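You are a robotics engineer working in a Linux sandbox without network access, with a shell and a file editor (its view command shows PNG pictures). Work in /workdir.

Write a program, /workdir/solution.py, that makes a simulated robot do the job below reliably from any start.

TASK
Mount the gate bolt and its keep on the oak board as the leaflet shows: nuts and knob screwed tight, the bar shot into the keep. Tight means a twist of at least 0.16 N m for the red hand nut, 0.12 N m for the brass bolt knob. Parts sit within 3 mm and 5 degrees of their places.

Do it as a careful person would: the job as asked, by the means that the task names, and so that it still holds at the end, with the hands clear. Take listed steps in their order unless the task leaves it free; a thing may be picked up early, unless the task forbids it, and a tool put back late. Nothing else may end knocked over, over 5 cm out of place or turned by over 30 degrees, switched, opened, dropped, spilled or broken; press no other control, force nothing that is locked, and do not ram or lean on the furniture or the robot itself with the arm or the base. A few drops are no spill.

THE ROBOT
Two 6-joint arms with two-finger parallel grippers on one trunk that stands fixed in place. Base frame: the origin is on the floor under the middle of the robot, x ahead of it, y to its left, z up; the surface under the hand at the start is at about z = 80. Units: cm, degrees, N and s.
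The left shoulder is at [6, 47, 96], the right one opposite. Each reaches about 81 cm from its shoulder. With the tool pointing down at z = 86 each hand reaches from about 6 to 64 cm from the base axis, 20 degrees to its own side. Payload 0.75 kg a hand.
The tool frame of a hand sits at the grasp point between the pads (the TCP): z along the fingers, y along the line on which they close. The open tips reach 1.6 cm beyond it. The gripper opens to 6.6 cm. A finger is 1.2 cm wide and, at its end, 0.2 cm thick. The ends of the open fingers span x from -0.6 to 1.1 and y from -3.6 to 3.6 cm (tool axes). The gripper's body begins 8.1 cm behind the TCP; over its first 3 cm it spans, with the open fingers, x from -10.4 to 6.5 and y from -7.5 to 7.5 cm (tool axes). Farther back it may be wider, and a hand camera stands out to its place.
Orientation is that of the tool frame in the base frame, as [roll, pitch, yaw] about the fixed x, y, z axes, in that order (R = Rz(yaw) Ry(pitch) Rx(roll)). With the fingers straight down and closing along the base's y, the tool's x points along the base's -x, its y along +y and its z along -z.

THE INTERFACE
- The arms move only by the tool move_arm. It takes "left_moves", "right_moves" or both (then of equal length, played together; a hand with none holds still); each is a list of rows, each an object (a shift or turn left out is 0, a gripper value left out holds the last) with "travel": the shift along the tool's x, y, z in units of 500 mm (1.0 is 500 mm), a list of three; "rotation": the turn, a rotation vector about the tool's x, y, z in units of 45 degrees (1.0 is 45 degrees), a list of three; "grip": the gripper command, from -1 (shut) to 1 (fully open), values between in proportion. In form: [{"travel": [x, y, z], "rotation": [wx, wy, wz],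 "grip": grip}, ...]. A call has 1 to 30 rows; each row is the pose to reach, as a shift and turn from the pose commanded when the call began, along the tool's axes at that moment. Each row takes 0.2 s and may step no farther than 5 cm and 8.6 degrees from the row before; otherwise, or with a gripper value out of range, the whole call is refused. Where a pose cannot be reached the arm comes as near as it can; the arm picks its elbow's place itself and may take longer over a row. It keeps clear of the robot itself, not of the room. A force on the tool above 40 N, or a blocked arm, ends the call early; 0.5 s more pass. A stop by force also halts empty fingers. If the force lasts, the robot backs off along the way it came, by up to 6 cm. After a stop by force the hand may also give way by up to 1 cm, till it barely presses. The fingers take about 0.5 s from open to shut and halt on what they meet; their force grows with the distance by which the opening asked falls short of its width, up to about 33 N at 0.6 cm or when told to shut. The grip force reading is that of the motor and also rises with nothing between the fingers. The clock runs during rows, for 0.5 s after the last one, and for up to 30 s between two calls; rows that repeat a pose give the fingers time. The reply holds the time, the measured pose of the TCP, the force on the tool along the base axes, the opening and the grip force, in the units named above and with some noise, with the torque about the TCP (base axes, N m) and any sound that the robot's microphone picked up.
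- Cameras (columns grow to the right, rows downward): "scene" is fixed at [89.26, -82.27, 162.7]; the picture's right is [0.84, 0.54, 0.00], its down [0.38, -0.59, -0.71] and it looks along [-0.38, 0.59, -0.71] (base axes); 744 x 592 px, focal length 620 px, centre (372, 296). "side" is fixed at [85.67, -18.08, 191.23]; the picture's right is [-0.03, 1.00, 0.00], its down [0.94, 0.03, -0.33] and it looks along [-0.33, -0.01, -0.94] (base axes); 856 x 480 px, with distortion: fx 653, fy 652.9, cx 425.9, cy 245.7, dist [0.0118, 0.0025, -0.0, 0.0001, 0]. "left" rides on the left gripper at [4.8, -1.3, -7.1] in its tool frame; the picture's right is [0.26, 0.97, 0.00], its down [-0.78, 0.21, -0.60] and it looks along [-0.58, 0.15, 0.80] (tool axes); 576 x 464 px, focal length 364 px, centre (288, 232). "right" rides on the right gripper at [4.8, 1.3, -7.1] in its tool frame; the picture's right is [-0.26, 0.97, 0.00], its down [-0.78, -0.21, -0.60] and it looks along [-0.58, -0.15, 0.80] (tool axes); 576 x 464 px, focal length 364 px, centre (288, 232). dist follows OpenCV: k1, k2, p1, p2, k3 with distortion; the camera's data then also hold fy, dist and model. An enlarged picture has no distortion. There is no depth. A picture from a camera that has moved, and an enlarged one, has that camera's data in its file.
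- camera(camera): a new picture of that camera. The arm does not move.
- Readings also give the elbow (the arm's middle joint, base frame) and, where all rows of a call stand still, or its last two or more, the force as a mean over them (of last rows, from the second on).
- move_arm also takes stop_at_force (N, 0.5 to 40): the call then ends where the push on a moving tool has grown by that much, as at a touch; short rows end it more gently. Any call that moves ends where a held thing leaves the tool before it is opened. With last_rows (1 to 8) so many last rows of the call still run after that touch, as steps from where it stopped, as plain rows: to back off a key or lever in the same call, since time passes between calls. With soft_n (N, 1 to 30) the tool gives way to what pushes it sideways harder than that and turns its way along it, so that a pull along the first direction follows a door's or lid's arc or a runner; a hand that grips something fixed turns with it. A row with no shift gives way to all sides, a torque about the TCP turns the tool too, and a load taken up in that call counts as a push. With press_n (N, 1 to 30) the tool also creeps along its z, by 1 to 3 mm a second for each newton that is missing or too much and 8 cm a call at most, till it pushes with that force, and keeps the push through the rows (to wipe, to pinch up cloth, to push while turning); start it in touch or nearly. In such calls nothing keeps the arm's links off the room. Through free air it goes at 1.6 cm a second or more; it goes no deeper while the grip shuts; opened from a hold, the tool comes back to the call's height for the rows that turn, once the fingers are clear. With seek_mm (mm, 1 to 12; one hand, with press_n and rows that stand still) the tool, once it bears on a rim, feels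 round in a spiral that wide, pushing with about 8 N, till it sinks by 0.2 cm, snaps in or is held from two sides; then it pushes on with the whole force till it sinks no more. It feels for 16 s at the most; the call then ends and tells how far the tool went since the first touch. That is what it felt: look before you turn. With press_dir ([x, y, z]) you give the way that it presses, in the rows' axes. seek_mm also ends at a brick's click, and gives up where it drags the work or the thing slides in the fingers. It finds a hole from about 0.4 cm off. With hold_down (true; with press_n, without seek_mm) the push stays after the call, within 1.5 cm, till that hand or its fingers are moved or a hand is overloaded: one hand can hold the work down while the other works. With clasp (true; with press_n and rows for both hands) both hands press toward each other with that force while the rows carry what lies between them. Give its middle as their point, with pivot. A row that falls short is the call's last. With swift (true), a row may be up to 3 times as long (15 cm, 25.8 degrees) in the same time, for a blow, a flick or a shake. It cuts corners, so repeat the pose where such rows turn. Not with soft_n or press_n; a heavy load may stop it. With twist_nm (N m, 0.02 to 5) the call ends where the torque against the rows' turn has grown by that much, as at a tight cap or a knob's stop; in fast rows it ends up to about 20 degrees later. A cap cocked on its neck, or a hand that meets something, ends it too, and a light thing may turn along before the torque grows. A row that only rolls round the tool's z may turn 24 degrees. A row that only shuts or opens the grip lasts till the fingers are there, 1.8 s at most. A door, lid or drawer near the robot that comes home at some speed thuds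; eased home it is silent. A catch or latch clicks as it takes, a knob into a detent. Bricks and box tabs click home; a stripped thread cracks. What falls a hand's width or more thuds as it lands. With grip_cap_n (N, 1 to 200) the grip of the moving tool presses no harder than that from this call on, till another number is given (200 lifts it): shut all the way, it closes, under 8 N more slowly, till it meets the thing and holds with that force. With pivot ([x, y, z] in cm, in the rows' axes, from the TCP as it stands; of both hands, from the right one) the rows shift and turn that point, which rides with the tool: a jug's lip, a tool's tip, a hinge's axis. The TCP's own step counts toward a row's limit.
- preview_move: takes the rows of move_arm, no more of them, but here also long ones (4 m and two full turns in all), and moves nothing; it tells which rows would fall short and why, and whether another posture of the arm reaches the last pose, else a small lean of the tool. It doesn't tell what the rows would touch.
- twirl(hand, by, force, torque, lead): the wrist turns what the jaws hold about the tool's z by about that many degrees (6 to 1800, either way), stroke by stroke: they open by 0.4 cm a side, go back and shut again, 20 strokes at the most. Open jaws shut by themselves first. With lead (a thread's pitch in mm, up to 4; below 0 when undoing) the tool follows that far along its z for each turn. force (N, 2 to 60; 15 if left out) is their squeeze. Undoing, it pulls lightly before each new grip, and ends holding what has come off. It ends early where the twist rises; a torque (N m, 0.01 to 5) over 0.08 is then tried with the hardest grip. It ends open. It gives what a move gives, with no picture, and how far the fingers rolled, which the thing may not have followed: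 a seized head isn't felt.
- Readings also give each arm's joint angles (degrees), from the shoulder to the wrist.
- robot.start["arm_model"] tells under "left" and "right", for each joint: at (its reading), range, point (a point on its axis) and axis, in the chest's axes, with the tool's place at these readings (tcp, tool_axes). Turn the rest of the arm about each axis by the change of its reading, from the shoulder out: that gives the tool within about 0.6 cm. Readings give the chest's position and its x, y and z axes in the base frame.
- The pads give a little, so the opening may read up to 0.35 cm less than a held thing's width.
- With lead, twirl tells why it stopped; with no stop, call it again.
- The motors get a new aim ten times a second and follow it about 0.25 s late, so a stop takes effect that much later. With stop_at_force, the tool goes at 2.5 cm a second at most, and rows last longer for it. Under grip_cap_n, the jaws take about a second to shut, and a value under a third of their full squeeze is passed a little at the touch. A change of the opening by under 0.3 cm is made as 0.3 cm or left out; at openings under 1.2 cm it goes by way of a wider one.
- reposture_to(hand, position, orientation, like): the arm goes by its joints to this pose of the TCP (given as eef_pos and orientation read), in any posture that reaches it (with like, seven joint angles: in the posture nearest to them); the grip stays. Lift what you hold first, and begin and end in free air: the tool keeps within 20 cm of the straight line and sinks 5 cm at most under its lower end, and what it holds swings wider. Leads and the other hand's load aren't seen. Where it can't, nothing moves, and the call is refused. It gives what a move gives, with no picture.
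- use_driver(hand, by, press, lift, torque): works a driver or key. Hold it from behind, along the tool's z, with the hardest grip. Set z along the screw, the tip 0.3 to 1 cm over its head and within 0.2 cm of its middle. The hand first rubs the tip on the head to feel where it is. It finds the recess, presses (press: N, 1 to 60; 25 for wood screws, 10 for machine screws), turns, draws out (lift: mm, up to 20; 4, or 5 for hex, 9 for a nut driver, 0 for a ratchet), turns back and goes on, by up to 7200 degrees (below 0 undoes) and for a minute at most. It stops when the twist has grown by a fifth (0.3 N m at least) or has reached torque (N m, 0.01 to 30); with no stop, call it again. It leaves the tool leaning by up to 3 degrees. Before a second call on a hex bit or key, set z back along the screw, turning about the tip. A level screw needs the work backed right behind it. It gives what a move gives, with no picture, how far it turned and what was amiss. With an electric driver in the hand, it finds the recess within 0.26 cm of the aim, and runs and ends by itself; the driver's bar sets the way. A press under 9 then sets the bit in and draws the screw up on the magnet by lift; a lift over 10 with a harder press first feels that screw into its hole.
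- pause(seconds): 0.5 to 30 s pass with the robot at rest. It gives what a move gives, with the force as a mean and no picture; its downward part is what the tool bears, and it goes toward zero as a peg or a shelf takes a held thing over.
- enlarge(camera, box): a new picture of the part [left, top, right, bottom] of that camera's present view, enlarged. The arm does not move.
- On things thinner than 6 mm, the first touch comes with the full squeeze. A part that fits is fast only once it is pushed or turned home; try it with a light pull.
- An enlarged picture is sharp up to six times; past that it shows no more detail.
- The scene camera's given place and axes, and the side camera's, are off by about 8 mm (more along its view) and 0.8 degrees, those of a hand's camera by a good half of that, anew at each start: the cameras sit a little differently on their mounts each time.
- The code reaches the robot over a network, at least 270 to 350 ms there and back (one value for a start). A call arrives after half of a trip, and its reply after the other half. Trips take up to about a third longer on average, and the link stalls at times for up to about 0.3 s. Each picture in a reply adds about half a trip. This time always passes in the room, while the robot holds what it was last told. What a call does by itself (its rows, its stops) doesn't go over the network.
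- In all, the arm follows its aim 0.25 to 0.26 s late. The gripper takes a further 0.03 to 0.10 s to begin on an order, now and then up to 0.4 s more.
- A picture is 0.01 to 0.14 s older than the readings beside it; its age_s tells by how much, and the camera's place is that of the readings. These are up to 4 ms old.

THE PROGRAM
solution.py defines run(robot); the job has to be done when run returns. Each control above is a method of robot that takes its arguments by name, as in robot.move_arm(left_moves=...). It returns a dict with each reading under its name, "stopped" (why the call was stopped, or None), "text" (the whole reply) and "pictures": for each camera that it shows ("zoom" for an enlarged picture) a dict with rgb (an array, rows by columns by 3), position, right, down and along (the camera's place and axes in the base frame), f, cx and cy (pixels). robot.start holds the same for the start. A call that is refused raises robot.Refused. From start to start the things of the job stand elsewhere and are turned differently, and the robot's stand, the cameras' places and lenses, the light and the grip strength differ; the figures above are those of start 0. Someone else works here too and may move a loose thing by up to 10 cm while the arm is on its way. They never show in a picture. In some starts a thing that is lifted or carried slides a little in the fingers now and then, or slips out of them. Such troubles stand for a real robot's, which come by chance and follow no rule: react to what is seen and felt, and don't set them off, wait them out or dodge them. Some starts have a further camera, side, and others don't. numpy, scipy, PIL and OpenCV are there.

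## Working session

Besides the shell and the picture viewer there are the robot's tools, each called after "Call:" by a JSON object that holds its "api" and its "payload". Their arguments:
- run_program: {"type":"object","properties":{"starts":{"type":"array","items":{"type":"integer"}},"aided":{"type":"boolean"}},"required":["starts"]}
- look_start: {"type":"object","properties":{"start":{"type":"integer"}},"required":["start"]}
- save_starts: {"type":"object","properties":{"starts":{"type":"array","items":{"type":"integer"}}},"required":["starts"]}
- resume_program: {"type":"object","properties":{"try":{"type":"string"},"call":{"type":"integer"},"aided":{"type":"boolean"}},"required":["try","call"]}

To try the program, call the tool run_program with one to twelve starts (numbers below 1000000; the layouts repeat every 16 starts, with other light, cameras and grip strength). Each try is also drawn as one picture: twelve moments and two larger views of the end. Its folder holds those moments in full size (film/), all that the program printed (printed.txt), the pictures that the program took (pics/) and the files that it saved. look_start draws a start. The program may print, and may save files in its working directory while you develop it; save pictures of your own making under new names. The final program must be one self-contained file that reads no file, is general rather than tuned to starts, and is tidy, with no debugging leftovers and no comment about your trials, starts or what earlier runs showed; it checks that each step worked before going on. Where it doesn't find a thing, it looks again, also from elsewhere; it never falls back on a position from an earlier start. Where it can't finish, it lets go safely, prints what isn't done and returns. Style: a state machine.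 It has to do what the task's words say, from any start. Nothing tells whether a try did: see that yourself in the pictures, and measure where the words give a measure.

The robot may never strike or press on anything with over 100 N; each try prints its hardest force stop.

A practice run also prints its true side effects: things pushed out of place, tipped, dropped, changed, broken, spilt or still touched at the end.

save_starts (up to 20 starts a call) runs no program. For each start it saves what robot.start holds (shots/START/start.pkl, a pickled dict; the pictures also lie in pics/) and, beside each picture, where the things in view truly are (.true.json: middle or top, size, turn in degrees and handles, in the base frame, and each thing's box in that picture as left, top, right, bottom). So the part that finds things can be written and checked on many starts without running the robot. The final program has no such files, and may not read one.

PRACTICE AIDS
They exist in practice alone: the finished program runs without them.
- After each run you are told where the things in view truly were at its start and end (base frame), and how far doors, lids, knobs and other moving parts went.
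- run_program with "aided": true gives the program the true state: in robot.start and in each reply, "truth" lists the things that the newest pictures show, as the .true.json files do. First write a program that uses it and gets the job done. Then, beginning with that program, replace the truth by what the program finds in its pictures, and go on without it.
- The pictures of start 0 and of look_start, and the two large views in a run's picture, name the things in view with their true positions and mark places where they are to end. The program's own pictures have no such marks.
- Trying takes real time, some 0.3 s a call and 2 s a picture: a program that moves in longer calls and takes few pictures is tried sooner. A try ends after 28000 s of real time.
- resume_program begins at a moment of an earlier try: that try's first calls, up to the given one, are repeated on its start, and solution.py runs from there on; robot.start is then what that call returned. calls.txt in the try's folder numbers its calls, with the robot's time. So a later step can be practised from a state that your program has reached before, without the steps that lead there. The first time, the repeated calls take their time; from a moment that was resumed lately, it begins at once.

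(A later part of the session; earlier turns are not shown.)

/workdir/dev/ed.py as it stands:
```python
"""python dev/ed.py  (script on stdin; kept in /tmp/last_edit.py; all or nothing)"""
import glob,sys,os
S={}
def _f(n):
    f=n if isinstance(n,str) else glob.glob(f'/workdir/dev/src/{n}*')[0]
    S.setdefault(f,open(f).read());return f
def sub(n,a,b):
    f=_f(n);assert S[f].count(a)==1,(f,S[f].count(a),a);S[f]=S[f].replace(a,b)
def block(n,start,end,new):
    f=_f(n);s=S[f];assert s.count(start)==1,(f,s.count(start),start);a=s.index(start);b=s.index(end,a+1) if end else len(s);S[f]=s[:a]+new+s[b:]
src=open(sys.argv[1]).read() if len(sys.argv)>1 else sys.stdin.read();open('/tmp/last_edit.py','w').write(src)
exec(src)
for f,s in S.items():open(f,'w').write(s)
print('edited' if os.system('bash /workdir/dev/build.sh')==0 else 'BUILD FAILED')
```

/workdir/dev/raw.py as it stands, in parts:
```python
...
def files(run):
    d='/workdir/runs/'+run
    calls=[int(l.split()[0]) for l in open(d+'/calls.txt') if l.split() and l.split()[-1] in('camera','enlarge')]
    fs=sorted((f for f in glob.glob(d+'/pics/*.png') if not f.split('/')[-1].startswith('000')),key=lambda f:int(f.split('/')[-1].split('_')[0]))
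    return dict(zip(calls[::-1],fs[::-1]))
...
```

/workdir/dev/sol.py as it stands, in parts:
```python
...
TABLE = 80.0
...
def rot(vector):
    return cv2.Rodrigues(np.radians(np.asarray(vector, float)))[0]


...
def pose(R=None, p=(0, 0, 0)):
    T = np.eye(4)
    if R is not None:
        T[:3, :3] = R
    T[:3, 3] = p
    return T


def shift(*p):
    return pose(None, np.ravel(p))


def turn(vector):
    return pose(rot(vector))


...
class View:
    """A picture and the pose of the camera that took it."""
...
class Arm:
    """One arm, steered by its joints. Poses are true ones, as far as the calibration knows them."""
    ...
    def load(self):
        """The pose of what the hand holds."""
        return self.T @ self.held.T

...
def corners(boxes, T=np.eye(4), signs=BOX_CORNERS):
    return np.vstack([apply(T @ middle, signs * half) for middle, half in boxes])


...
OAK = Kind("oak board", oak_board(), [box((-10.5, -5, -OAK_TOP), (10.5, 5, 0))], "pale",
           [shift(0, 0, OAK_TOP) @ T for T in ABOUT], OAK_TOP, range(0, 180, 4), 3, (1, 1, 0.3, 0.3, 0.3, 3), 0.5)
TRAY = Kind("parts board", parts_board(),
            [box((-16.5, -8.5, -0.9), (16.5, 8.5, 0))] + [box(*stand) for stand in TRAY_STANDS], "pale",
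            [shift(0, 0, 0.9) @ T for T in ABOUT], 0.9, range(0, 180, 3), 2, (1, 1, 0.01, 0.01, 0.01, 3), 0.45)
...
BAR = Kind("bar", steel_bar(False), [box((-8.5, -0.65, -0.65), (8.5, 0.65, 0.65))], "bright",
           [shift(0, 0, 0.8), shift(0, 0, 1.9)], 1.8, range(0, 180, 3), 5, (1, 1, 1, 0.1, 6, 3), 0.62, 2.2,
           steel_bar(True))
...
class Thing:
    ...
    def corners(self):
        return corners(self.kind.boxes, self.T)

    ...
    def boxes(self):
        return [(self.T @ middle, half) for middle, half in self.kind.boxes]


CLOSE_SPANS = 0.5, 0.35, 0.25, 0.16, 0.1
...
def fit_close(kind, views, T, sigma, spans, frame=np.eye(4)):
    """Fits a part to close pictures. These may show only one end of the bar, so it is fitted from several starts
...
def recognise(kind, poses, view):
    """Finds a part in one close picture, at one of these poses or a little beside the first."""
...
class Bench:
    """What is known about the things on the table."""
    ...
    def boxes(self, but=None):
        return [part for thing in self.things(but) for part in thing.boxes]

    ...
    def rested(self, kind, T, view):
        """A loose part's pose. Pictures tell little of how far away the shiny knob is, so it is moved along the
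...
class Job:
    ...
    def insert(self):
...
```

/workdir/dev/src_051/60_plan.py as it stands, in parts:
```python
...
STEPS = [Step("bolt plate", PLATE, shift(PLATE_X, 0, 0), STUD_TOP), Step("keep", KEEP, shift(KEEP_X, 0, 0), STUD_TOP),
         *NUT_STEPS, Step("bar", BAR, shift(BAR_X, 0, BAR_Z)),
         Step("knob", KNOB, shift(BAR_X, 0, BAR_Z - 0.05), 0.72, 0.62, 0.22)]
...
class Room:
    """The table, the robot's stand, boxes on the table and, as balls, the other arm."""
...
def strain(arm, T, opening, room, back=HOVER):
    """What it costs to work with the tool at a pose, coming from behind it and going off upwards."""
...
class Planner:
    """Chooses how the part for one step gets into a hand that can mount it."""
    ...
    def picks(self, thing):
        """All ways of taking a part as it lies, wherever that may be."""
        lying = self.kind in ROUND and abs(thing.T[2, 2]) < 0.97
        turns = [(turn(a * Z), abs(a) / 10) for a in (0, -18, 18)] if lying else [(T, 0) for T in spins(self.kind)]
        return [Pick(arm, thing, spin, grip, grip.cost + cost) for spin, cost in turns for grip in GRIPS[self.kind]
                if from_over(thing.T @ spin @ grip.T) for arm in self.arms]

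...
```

View /workdir/runs/051_start123/film.png

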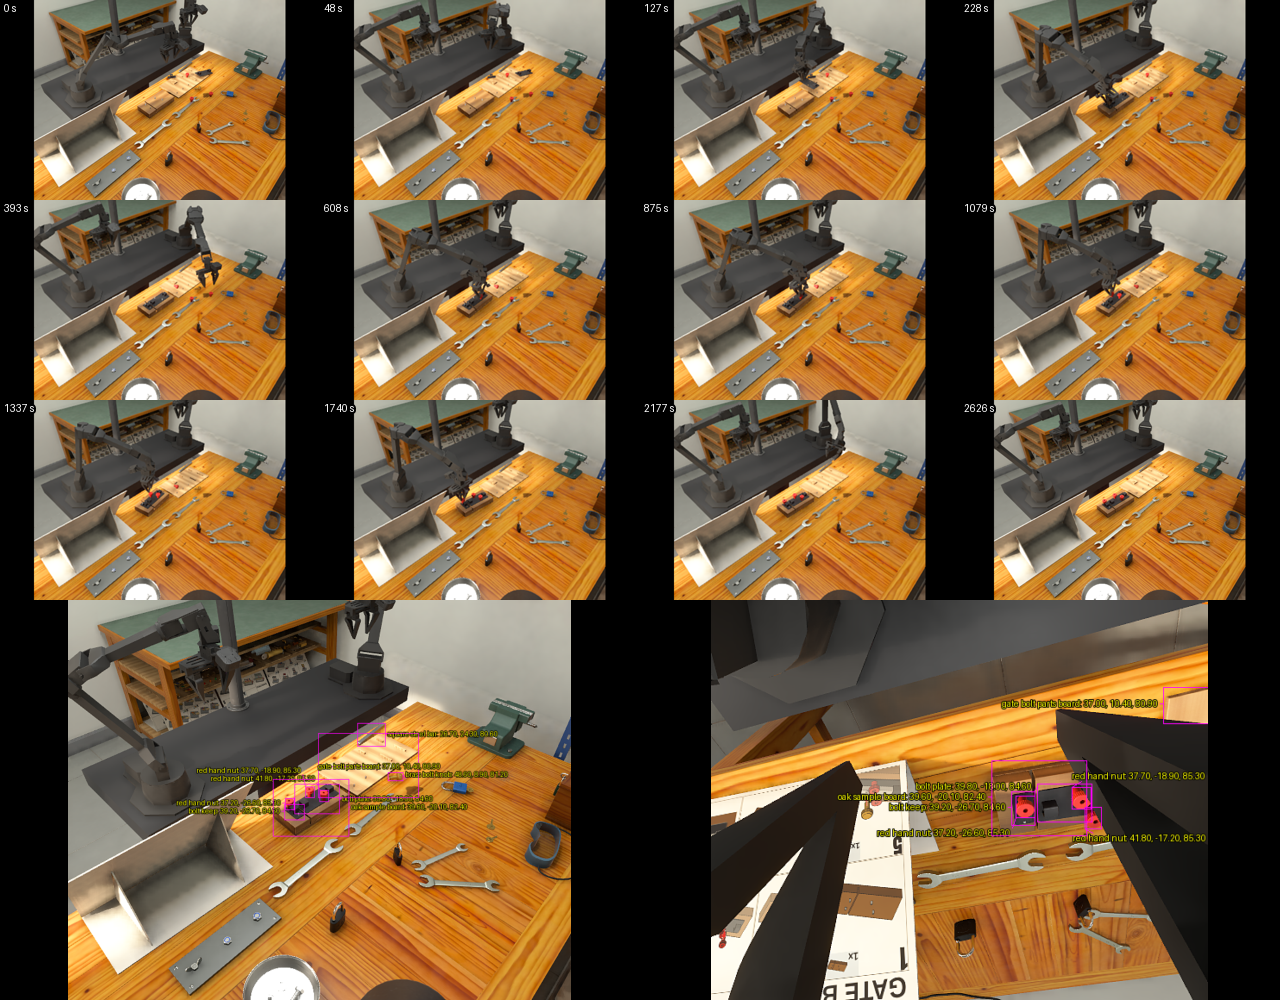

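```bash
cd /workdir; cat > /tmp/p123.py <<'E'
import sys,pickle,time;sys.path.insert(0,'/workdir/dev')
from raw import *
class R:
    start=pickle.load(open('/workdir/shots/11/start.pkl','rb'));Refused=Exception
b=Bench();arms=[Arm(R,s) for s in('right','left')]
b.oak=Thing(OAK,pose(rot(-94*Z),(39.6,-20.1,83.6)));b.tray=Thing(TRAY,pose(rot(-90*Z),(37,10.4,80.9)));b.table[:]=True;b.front=22
for s in STEPS[:5]: b.mounted[s.name]=Thing(s.kind,s.place)
roll=int(sys.argv[1])
for dx,dz in ((0,0),(.3,0),(0,-.3),(.3,-.3),(0,-.6)):
    t=Thing(BAR,pose(rot(96*Z),(26.7+dx,24.3,80.65+dz))@turn(roll*X));b.loose=[t]
    P=Planner(b,arms,STEPS[5]);room=Room(b.boxes(t))
    cs=sorted(((p.cost+strain(p.arm,t.T@p.T,p.grip.opening,room),p.grip.use,p.grip.opening,p.arm.side) for p in P.picks(t)),key=lambda c:c[0])
    print(roll,dx,dz,sum(np.isfinite(c[0]) for c in cs),[(round(c[0],1),)+c[1:] for c in cs[:2]])
F=files('051_start123')
if roll==0:
  for c in (1001,1048,1094,1140):
    f=F[c];p=json.load(open(f[:-4]+'.json'));p['rgb']=cv2.imread(f)[...,::-1].copy();v=View(p)
    T,s=recognise(BAR,[pose(rot(96*Z),(26.7,24.3,80.65))],v);print(c,T[:3,3],T[:3,0],round(s,2))
E
(timeout 60 python /tmp/p123.py 0 & timeout 60 python /tmp/p123.py 90; wait) 2>&1 | cut -c1-170; python dev/pics.py 051_start123 1001 1048 1094; sed -n '/^class Room/,/^def strain/p' dev/src/60_plan.py
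```

```text
90 0 0 70 [(np.float64(2.2), 'give', 3.2, 'left'), (np.float64(2.2), 'give', 3.2, 'left')]
90 0.3 0 68 [(np.float64(3.2), 'carry', 3.4, 'left'), (np.float64(3.2), 'carry', 3.4, 'left')]
90 0 -0.3 60 [(np.float64(2.3), 'give', 3.2, 'left'), (np.float64(2.3), 'give', 3.2, 'left')]
90 0.3 -0.3 60 [(np.float64(4.4), 'carry', 3.4, 'left'), (np.float64(4.4), 'carry', 3.4, 'left')]
90 0 -0.6 30 [(np.float64(4.2), 'give', 3.2, 'left'), (np.float64(4.2), 'give', 3.2, 'left')]
0 0 0 59 [(np.float64(3.1), 'mount', 3.2, 'left'), (np.float64(3.1), 'carry', 3.4, 'left')]
0 0.3 0 56 [(np.float64(3.2), 'carry', 3.4, 'left'), (np.float64(3.3), 'carry', 3.4, 'left')]
0 0 -0.3 49 [(np.float64(3.6), 'mount', 3.2, 'left'), (np.float64(3.9), 'mount', 3.2, 'left')]
0 0.3 -0.3 45 [(np.float64(4.4), 'carry', 3.4, 'left'), (np.float64(4.7), 'carry', 3.4, 'left')]
0 0 -0.6 26 [(np.float64(5.7), 'mount', 3.2, 'left'), (np.float64(6.8), 'mount', 3.2, 'left')]
1001 [24.94 24.65 78.47] [-0.03  1.    0.03] 0.76
1048 [24.95 24.45 78.39] [-0.03  1.    0.03] 0.77
1094 [24.97 24.52 78.66] [-0.03  1.    0.02] 0.76
1140 [24.97 24.72 78.49] [-0.03  1.    0.02] 0.75
class Room:
    """The table, the robot's stand, boxes on the table and, as balls, the other arm."""

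    def __init__(self, boxes, balls=None):
        boxes = [box((-200, -200, 0), (200, 200, TABLE)), box((-50, -60, 0), (18.8, 60, 83.5)), *boxes]
        self.inverse = np.array([inv(middle)[:3] for middle, _ in boxes])
        self.half, self.balls = np.array([half for _, half in boxes]), balls

    def gaps(self, balls):
        d = np.abs(self.inverse @ np.c_[balls[:, :3], np.ones(len(balls))].T) - self.half[..., None]
        d = np.linalg.norm(np.maximum(d, 0), axis=1) + np.minimum(d.max(1), 0)
        gaps = d.min(0) - balls[:, 3]
        return gaps if self.balls is None else np.minimum(gaps, apart(balls, self.balls))


def leeway(gaps, balls, T):
    """The least share of the gap that a hand at T should keep; the fingertips may all but touch."""
    back = (apply(T, PAD) - balls[:, :3]) @ T[:3, 2]
    slack = np.maximum(0.5 - 0.2 * back, 0)
    return ((gaps + slack) / (np.clip(0.2 + 0.16 * back, 0.2, 2.5) + slack)).min()


def crowding(share):
    return 12 * max(0.0, 1 - share) ** 2 if share > 0.1 else np.inf


def stretch(arm, T):
    """What it costs in reach to have the tool at a pose, or at each of many."""
    wrist = T[..., :3, :3] @ arm.chain.wrist + T[..., :3, 3]
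    spare = arm.chain.length - np.linalg.norm(wrist - arm.chain.shoulder, axis=-1)
    return np.where(spare > 0.7, (np.maximum(8 - spare, 0) / 3) ** 2, np.inf)


def strain(arm, T, opening, room, back=HOVER):
```

View /tmp/a.png

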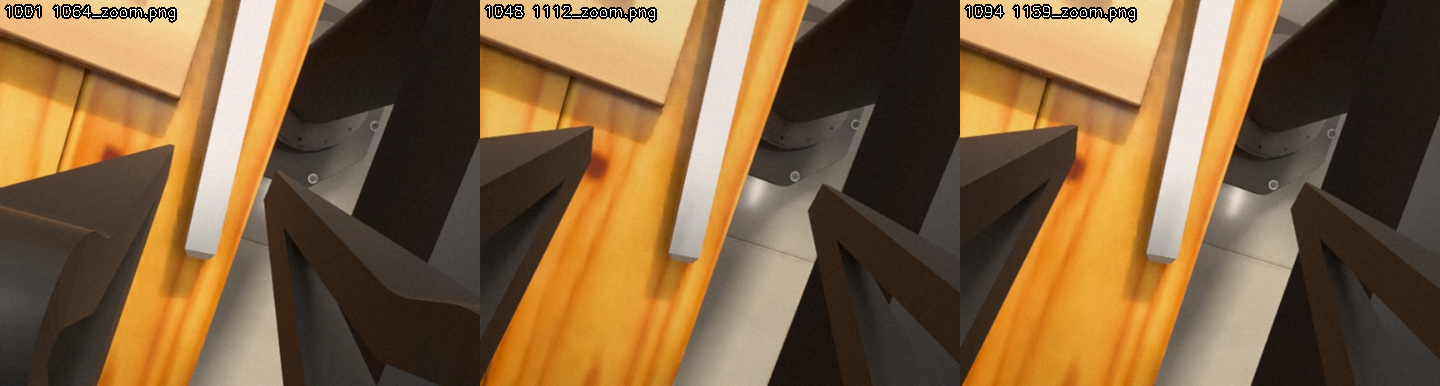

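```bash
cd /workdir; python dev/ed.py <<'E'
sub(50,'''        """A loose part's pose. Pictures tell little of how far away the shiny knob is, so it is moved along the
        line of sight until its head lies on the table or on the parts board."""
''','''        """A loose part's pose. Pictures tell little of how far away the shiny parts are, so they are moved along the
        line of sight: the bar until it is not sunk in the table, the knob until its head lies on something."""
        sunk = TABLE - corners(kind.boxes, T)[:, 2].min()
        if kind is BAR and sunk > 0.5:
            sight = T[:3, 3] - view.T[:3, 3]
            T = shift(sight * (sunk - 0.2) / sight[2]) @ T
''')
E
python dev/lint.py; cat > /tmp/p2.py <<'E'
import sys,pickle;sys.path.insert(0,'/workdir/dev')
from raw import *
class R:
    start=pickle.load(open('/workdir/shots/11/start.pkl','rb'));Refused=Exception
b=Bench();arms=[Arm(R,s) for s in('right','left')]
b.oak=Thing(OAK,pose(rot(-94*Z),(39.6,-20.1,83.6)));b.tray=Thing(TRAY,pose(rot(-90*Z),(37,10.4,80.9)));b.table[:]=True;b.front=22
F=files('051_start123')
for c in (1001,1048):
    f=F[c];p=json.load(open(f[:-4]+'.json'));p['rgb']=cv2.imread(f)[...,::-1].copy();v=View(p)
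    T,s=recognise(BAR,[pose(rot(96*Z),(26.7,24.3,80.65))],v);A=b.rested(BAR,T,v)
    B,s2=fit_close(BAR,[v],A,.5*np.array(BAR.sigma),CLOSE_SPANS);C=b.rested(BAR,B,v)
    n=[]
    for U in (T,A):
        t=Thing(BAR,U);b.loose=[t];room=Room(b.boxes(t))
        n.append(int(sum(np.isfinite(strain(p.arm,t.T@p.T,p.grip.opening,room)) for p in Planner(b,arms,STEPS[5]).picks(t))))
    print(c,T[:3,3],'->',A[:3,3],'refit',B[:3,3],round(s2,2),'->',C[:3,3],'grips',n)
E
timeout 60 python /tmp/p2.py; cp dev/sol.py solution.py; cp dev/sol.py dev/solution_052.py; python -c "import solution; print('ok')"
```

```text
edited
1001 [24.94 24.65 78.47] -> [25.32 25.27 80.67] refit [24.95 24.65 78.53] 0.76 -> [25.32 25.24 80.62] grips [0, 84]
1048 [24.95 24.45 78.39] -> [25.36 25.07 80.66] refit [24.96 24.44 78.46] 0.77 -> [25.35 25.04 80.6 ] grips [0, 84]
ok
```

Call:
{"api": "run_program", "payload": {"starts": [128,139]}}

```text
start 128: the program ran to its end; ended at 2015 s after 940 calls; force stops 0; side effects: none; picture: runs/052_start128/film.png
truly, at the start (base frame, cm): bolt plate middle [40.2, 26.5, 82.7], turned -90.0 degrees; bolt keep middle [30.4, 26.0, 81.9], turned 18.0 degrees; square steel bar middle [50.3, 22.1, 80.6], turned -74.0 degrees; red hand nut middle [32.4, 15.9, 82.3], turned 136.0 degrees; red hand nut middle [37.8, -1.9, 81.4], turned -179.0 degrees; red hand nut middle [43.6, 11.9, 82.3], turned 64.0 degrees; brass bolt knob middle [50.4, 9.4, 81.2], turned 22.0 degrees; gate bolt parts board middle [37.2, 17.5, 80.9], turned -90.0 degrees; oak sample board middle [40.0, -15.0, 82.4], turned -90.0 degrees; twenty-two millimetre spanner middle [53.8, -3.9, 80.4], turned -88.0 degrees; blue padlock shackle middle [62.5, 22.5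, 80.6], slid to 0.95 (shut 0.0, open 0.9); blue padlock middle [66.3, 24.2, 80.9], turned -65.0 degrees; twenty-four millimetre spanner middle [54.6, -31.5, 80.5], turned 91.0 degrees
truly, at the end (base frame, cm): bolt plate middle [39.5, -13.4, 84.6], turned 91.0 degrees; bolt keep middle [39.7, -22.0, 84.6], turned -89.0 degrees; square steel bar middle [39.6, -15.5, 84.5], turned -89.0 degrees; red hand nut middle [37.6, -22.1, 85.3], turned 103.0 degrees; red hand nut middle [41.4, -12.3, 85.3], turned 78.0 degrees; red hand nut middle [37.5, -14.4, 85.3], turned -118.0 degrees; brass bolt knob middle [39.6, -15.5, 86.9], turned -26.0 degrees; gate bolt leaflet middle [37.7, -52.7, 93.3], turned -93.0 degrees; gate bolt parts board middle [37.2, 17.5, 80.9], turned -90.0 degrees; oak sample board middle [39.5, -15.4, 82.4], turned -89.0 degrees
truly, parts that move: blue padlock shackle slides from 0 (shut) to 9 (open) mm: 9.5 at the start, 9.5 to 9.5 on the way, 9.5 at the end; small padlock shackle slides from 0 (shut) to 8 (open) mm: 8 at the start, 8 to 8 on the way, 8 at the end; big padlock shackle slides from 0 (shut) to 11 (open) mm: 10.5 at the start, 10.5 to 10.5 on the way, 10.5 at the end; vice jaw slides from 0 (shut) to 80 (open) mm: -0 at the start, -0 to -0 on the way, -0 at the end; vice screw bar turns from 0 (shut) to 200 (open) degrees: -0 at the start, -0 to -0 on the way, -0 at the end
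bolt plate, pick: the right arm stopped in row 6 (right hand): the held thing left the tool; the commanded pose is now the measured one
bolt plate, seat: the right arm stopped in row 4 (right hand): the held thing left the tool; the commanded pose is now the measured one
bolt plate: done
keep: done
nut 1: done
nut 2: done
nut 3: done
bar: done
knob: done

start 139: the program ran to its end; ended at 2134 s after 983 calls; force stops 0; side effects: none; picture: runs/052_start139/film.png
truly, at the start (base frame, cm): bolt plate middle [41.5, 26.4, 82.2], turned 79.0 degrees; bolt keep middle [27.6, 7.3, 81.7], turned 130.0 degrees; square steel bar middle [26.7, 24.3, 80.6], turned 95.0 degrees; red hand nut middle [35.5, 14.8, 82.3], turned -171.0 degrees; red hand nut middle [58.4, 9.7, 81.4], turned -116.0 degrees; red hand nut middle [53.1, -3.1, 82.1], turned 68.0 degrees; brass bolt knob middle [48.6, 8.9, 81.2], turned -31.0 degrees; oak sample board middle [40.0, -20.0, 82.4], turned -90.0 degrees; gate bolt parts board middle [37.0, 10.5, 80.9], turned -90.0 degrees; twenty-two millimetre spanner middle [53.8, -8.9, 80.4], turned -88.0 degrees
truly, at the end (base frame, cm): bolt plate middle [38.8, -19.4, 84.6], turned -94.0 degrees; bolt keep middle [38.3, -28.0, 84.6], turned 86.0 degrees; square steel bar middle [38.8, -21.4, 84.5], turned -94.0 degrees; red hand nut middle [36.3, -27.9, 85.3], turned 156.0 degrees; red hand nut middle [36.8, -20.2, 85.3], turned -7.0 degrees; red hand nut middle [40.9, -18.5, 85.3], turned -86.0 degrees; brass bolt knob middle [38.8, -21.4, 86.9], turned -35.0 degrees; oak sample board middle [38.7, -21.4, 82.4], turned -94.0 degrees; gate bolt parts board middle [37.0, 10.5, 80.9], turned -90.0 degrees
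truly, parts that move: small padlock shackle slides from 0 (shut) to 8 (open) mm: 8 at the start, 8 to 8 on the way, 8 at the end; blue padlock shackle slides from 0 (shut) to 9 (open) mm: 9.5 at the start, 9.5 to 9.5 on the way, 9.5 at the end; big padlock shackle slides from 0 (shut) to 11 (open) mm: 10.5 at the start, 10.5 to 10.5 on the way, 10.5 at the end; vice jaw slides from 0 (shut) to 80 (open) mm: -0 at the start, -0 to -0 on the way, -0 at the end; vice screw bar turns from 0 (shut) to 200 (open) degrees: -0 at the start, -0 to -0 on the way, -0 at the end
bolt plate: done
keep: done
nut 1, pick: the nut is not where it was
nut 1: done
nut 2: done
nut 3: done
bar: done
knob: done
```

```bash
cd /workdir; cmp solution.py runs/052_start139/solution.py && echo same; python dev/lint.py; wc -l solution.py; python - <<'E'
import cv2,numpy as np
rs=['049_start120','049_start121','051_start122','051_start124','051_start125','051_start126','051_start127','052_start128','052_start139']
ims=[]
for r in rs:
    im=cv2.imread(f'runs/{r}/film.png')[600:1000,60:580].copy();cv2.putText(im,r,(5,20),0,.7,(255,255,255),2);ims.append(im)
cv2.imwrite('/tmp/a.png',np.vstack([np.hstack(ims[i:i+3]) for i in (0,3,6)]))
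E
for r in 049_start120 049_start121; do echo $r; grep -v ": done" runs/$r/printed.txt | cut -c1-110; done
```

```text
same
2711 solution.py
049_start120
knob, seat: the knob has tipped in the fingers
049_start121
```

View /tmp/a.png

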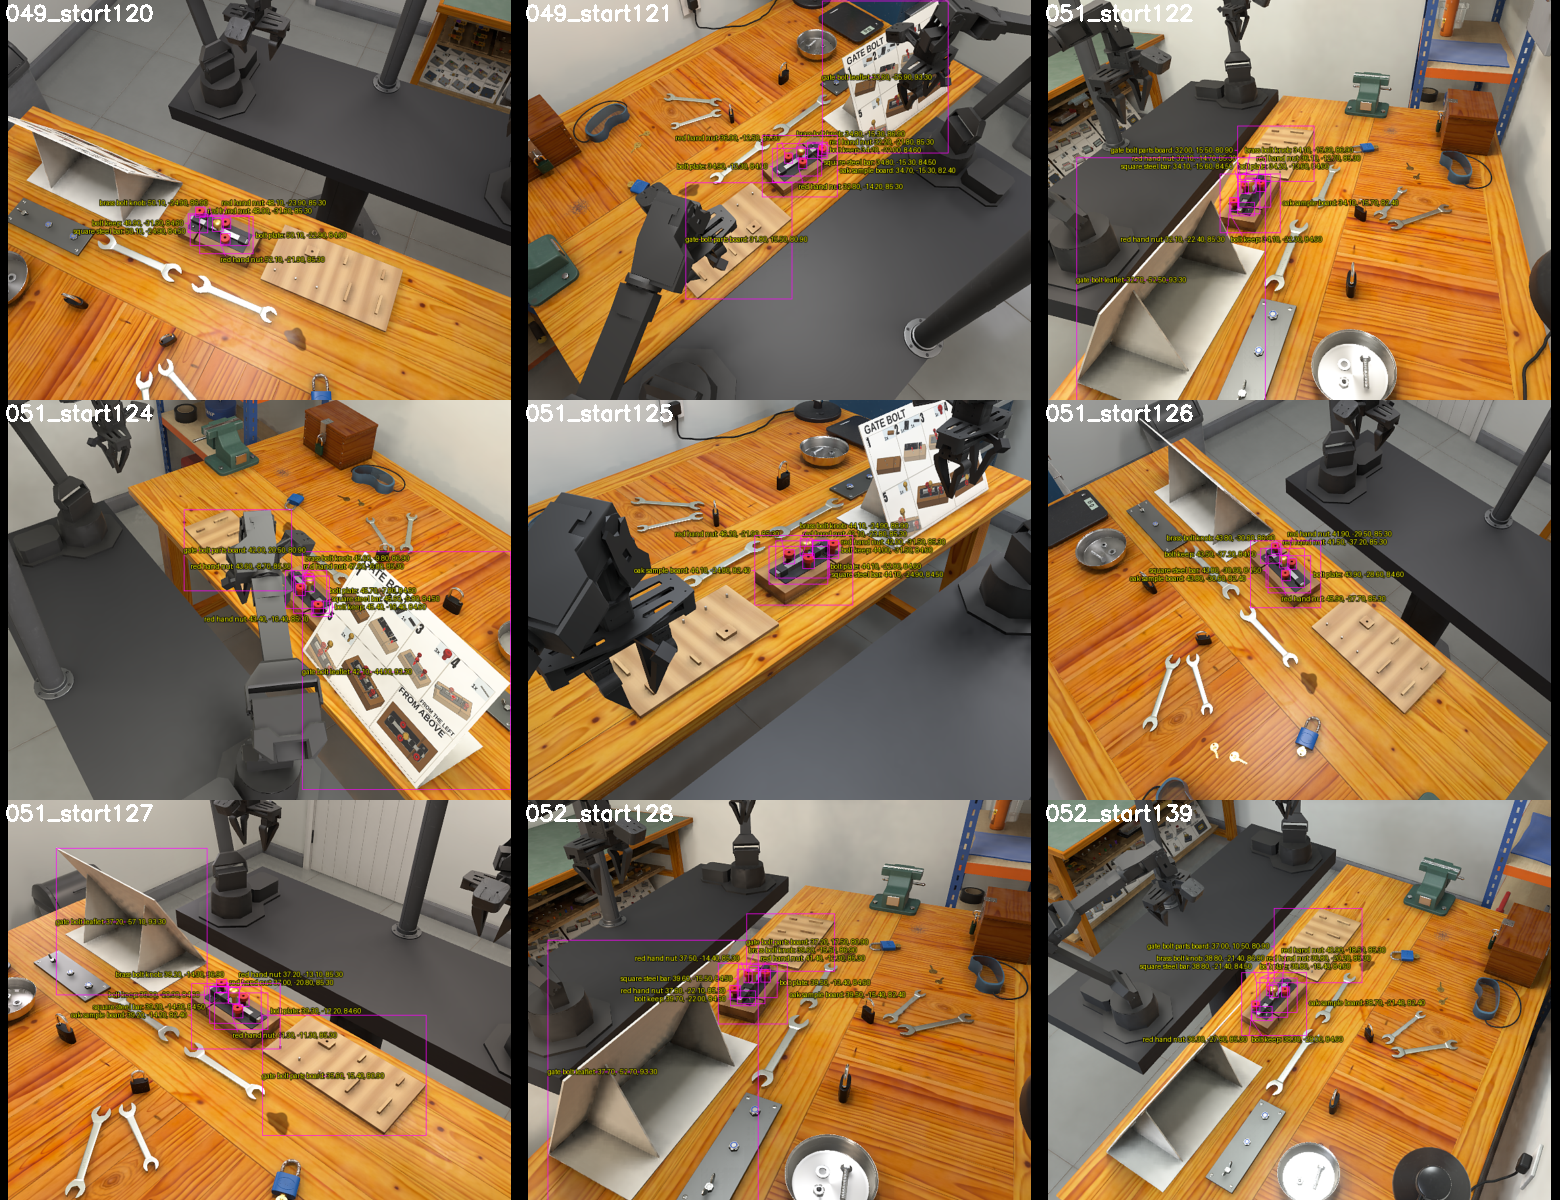

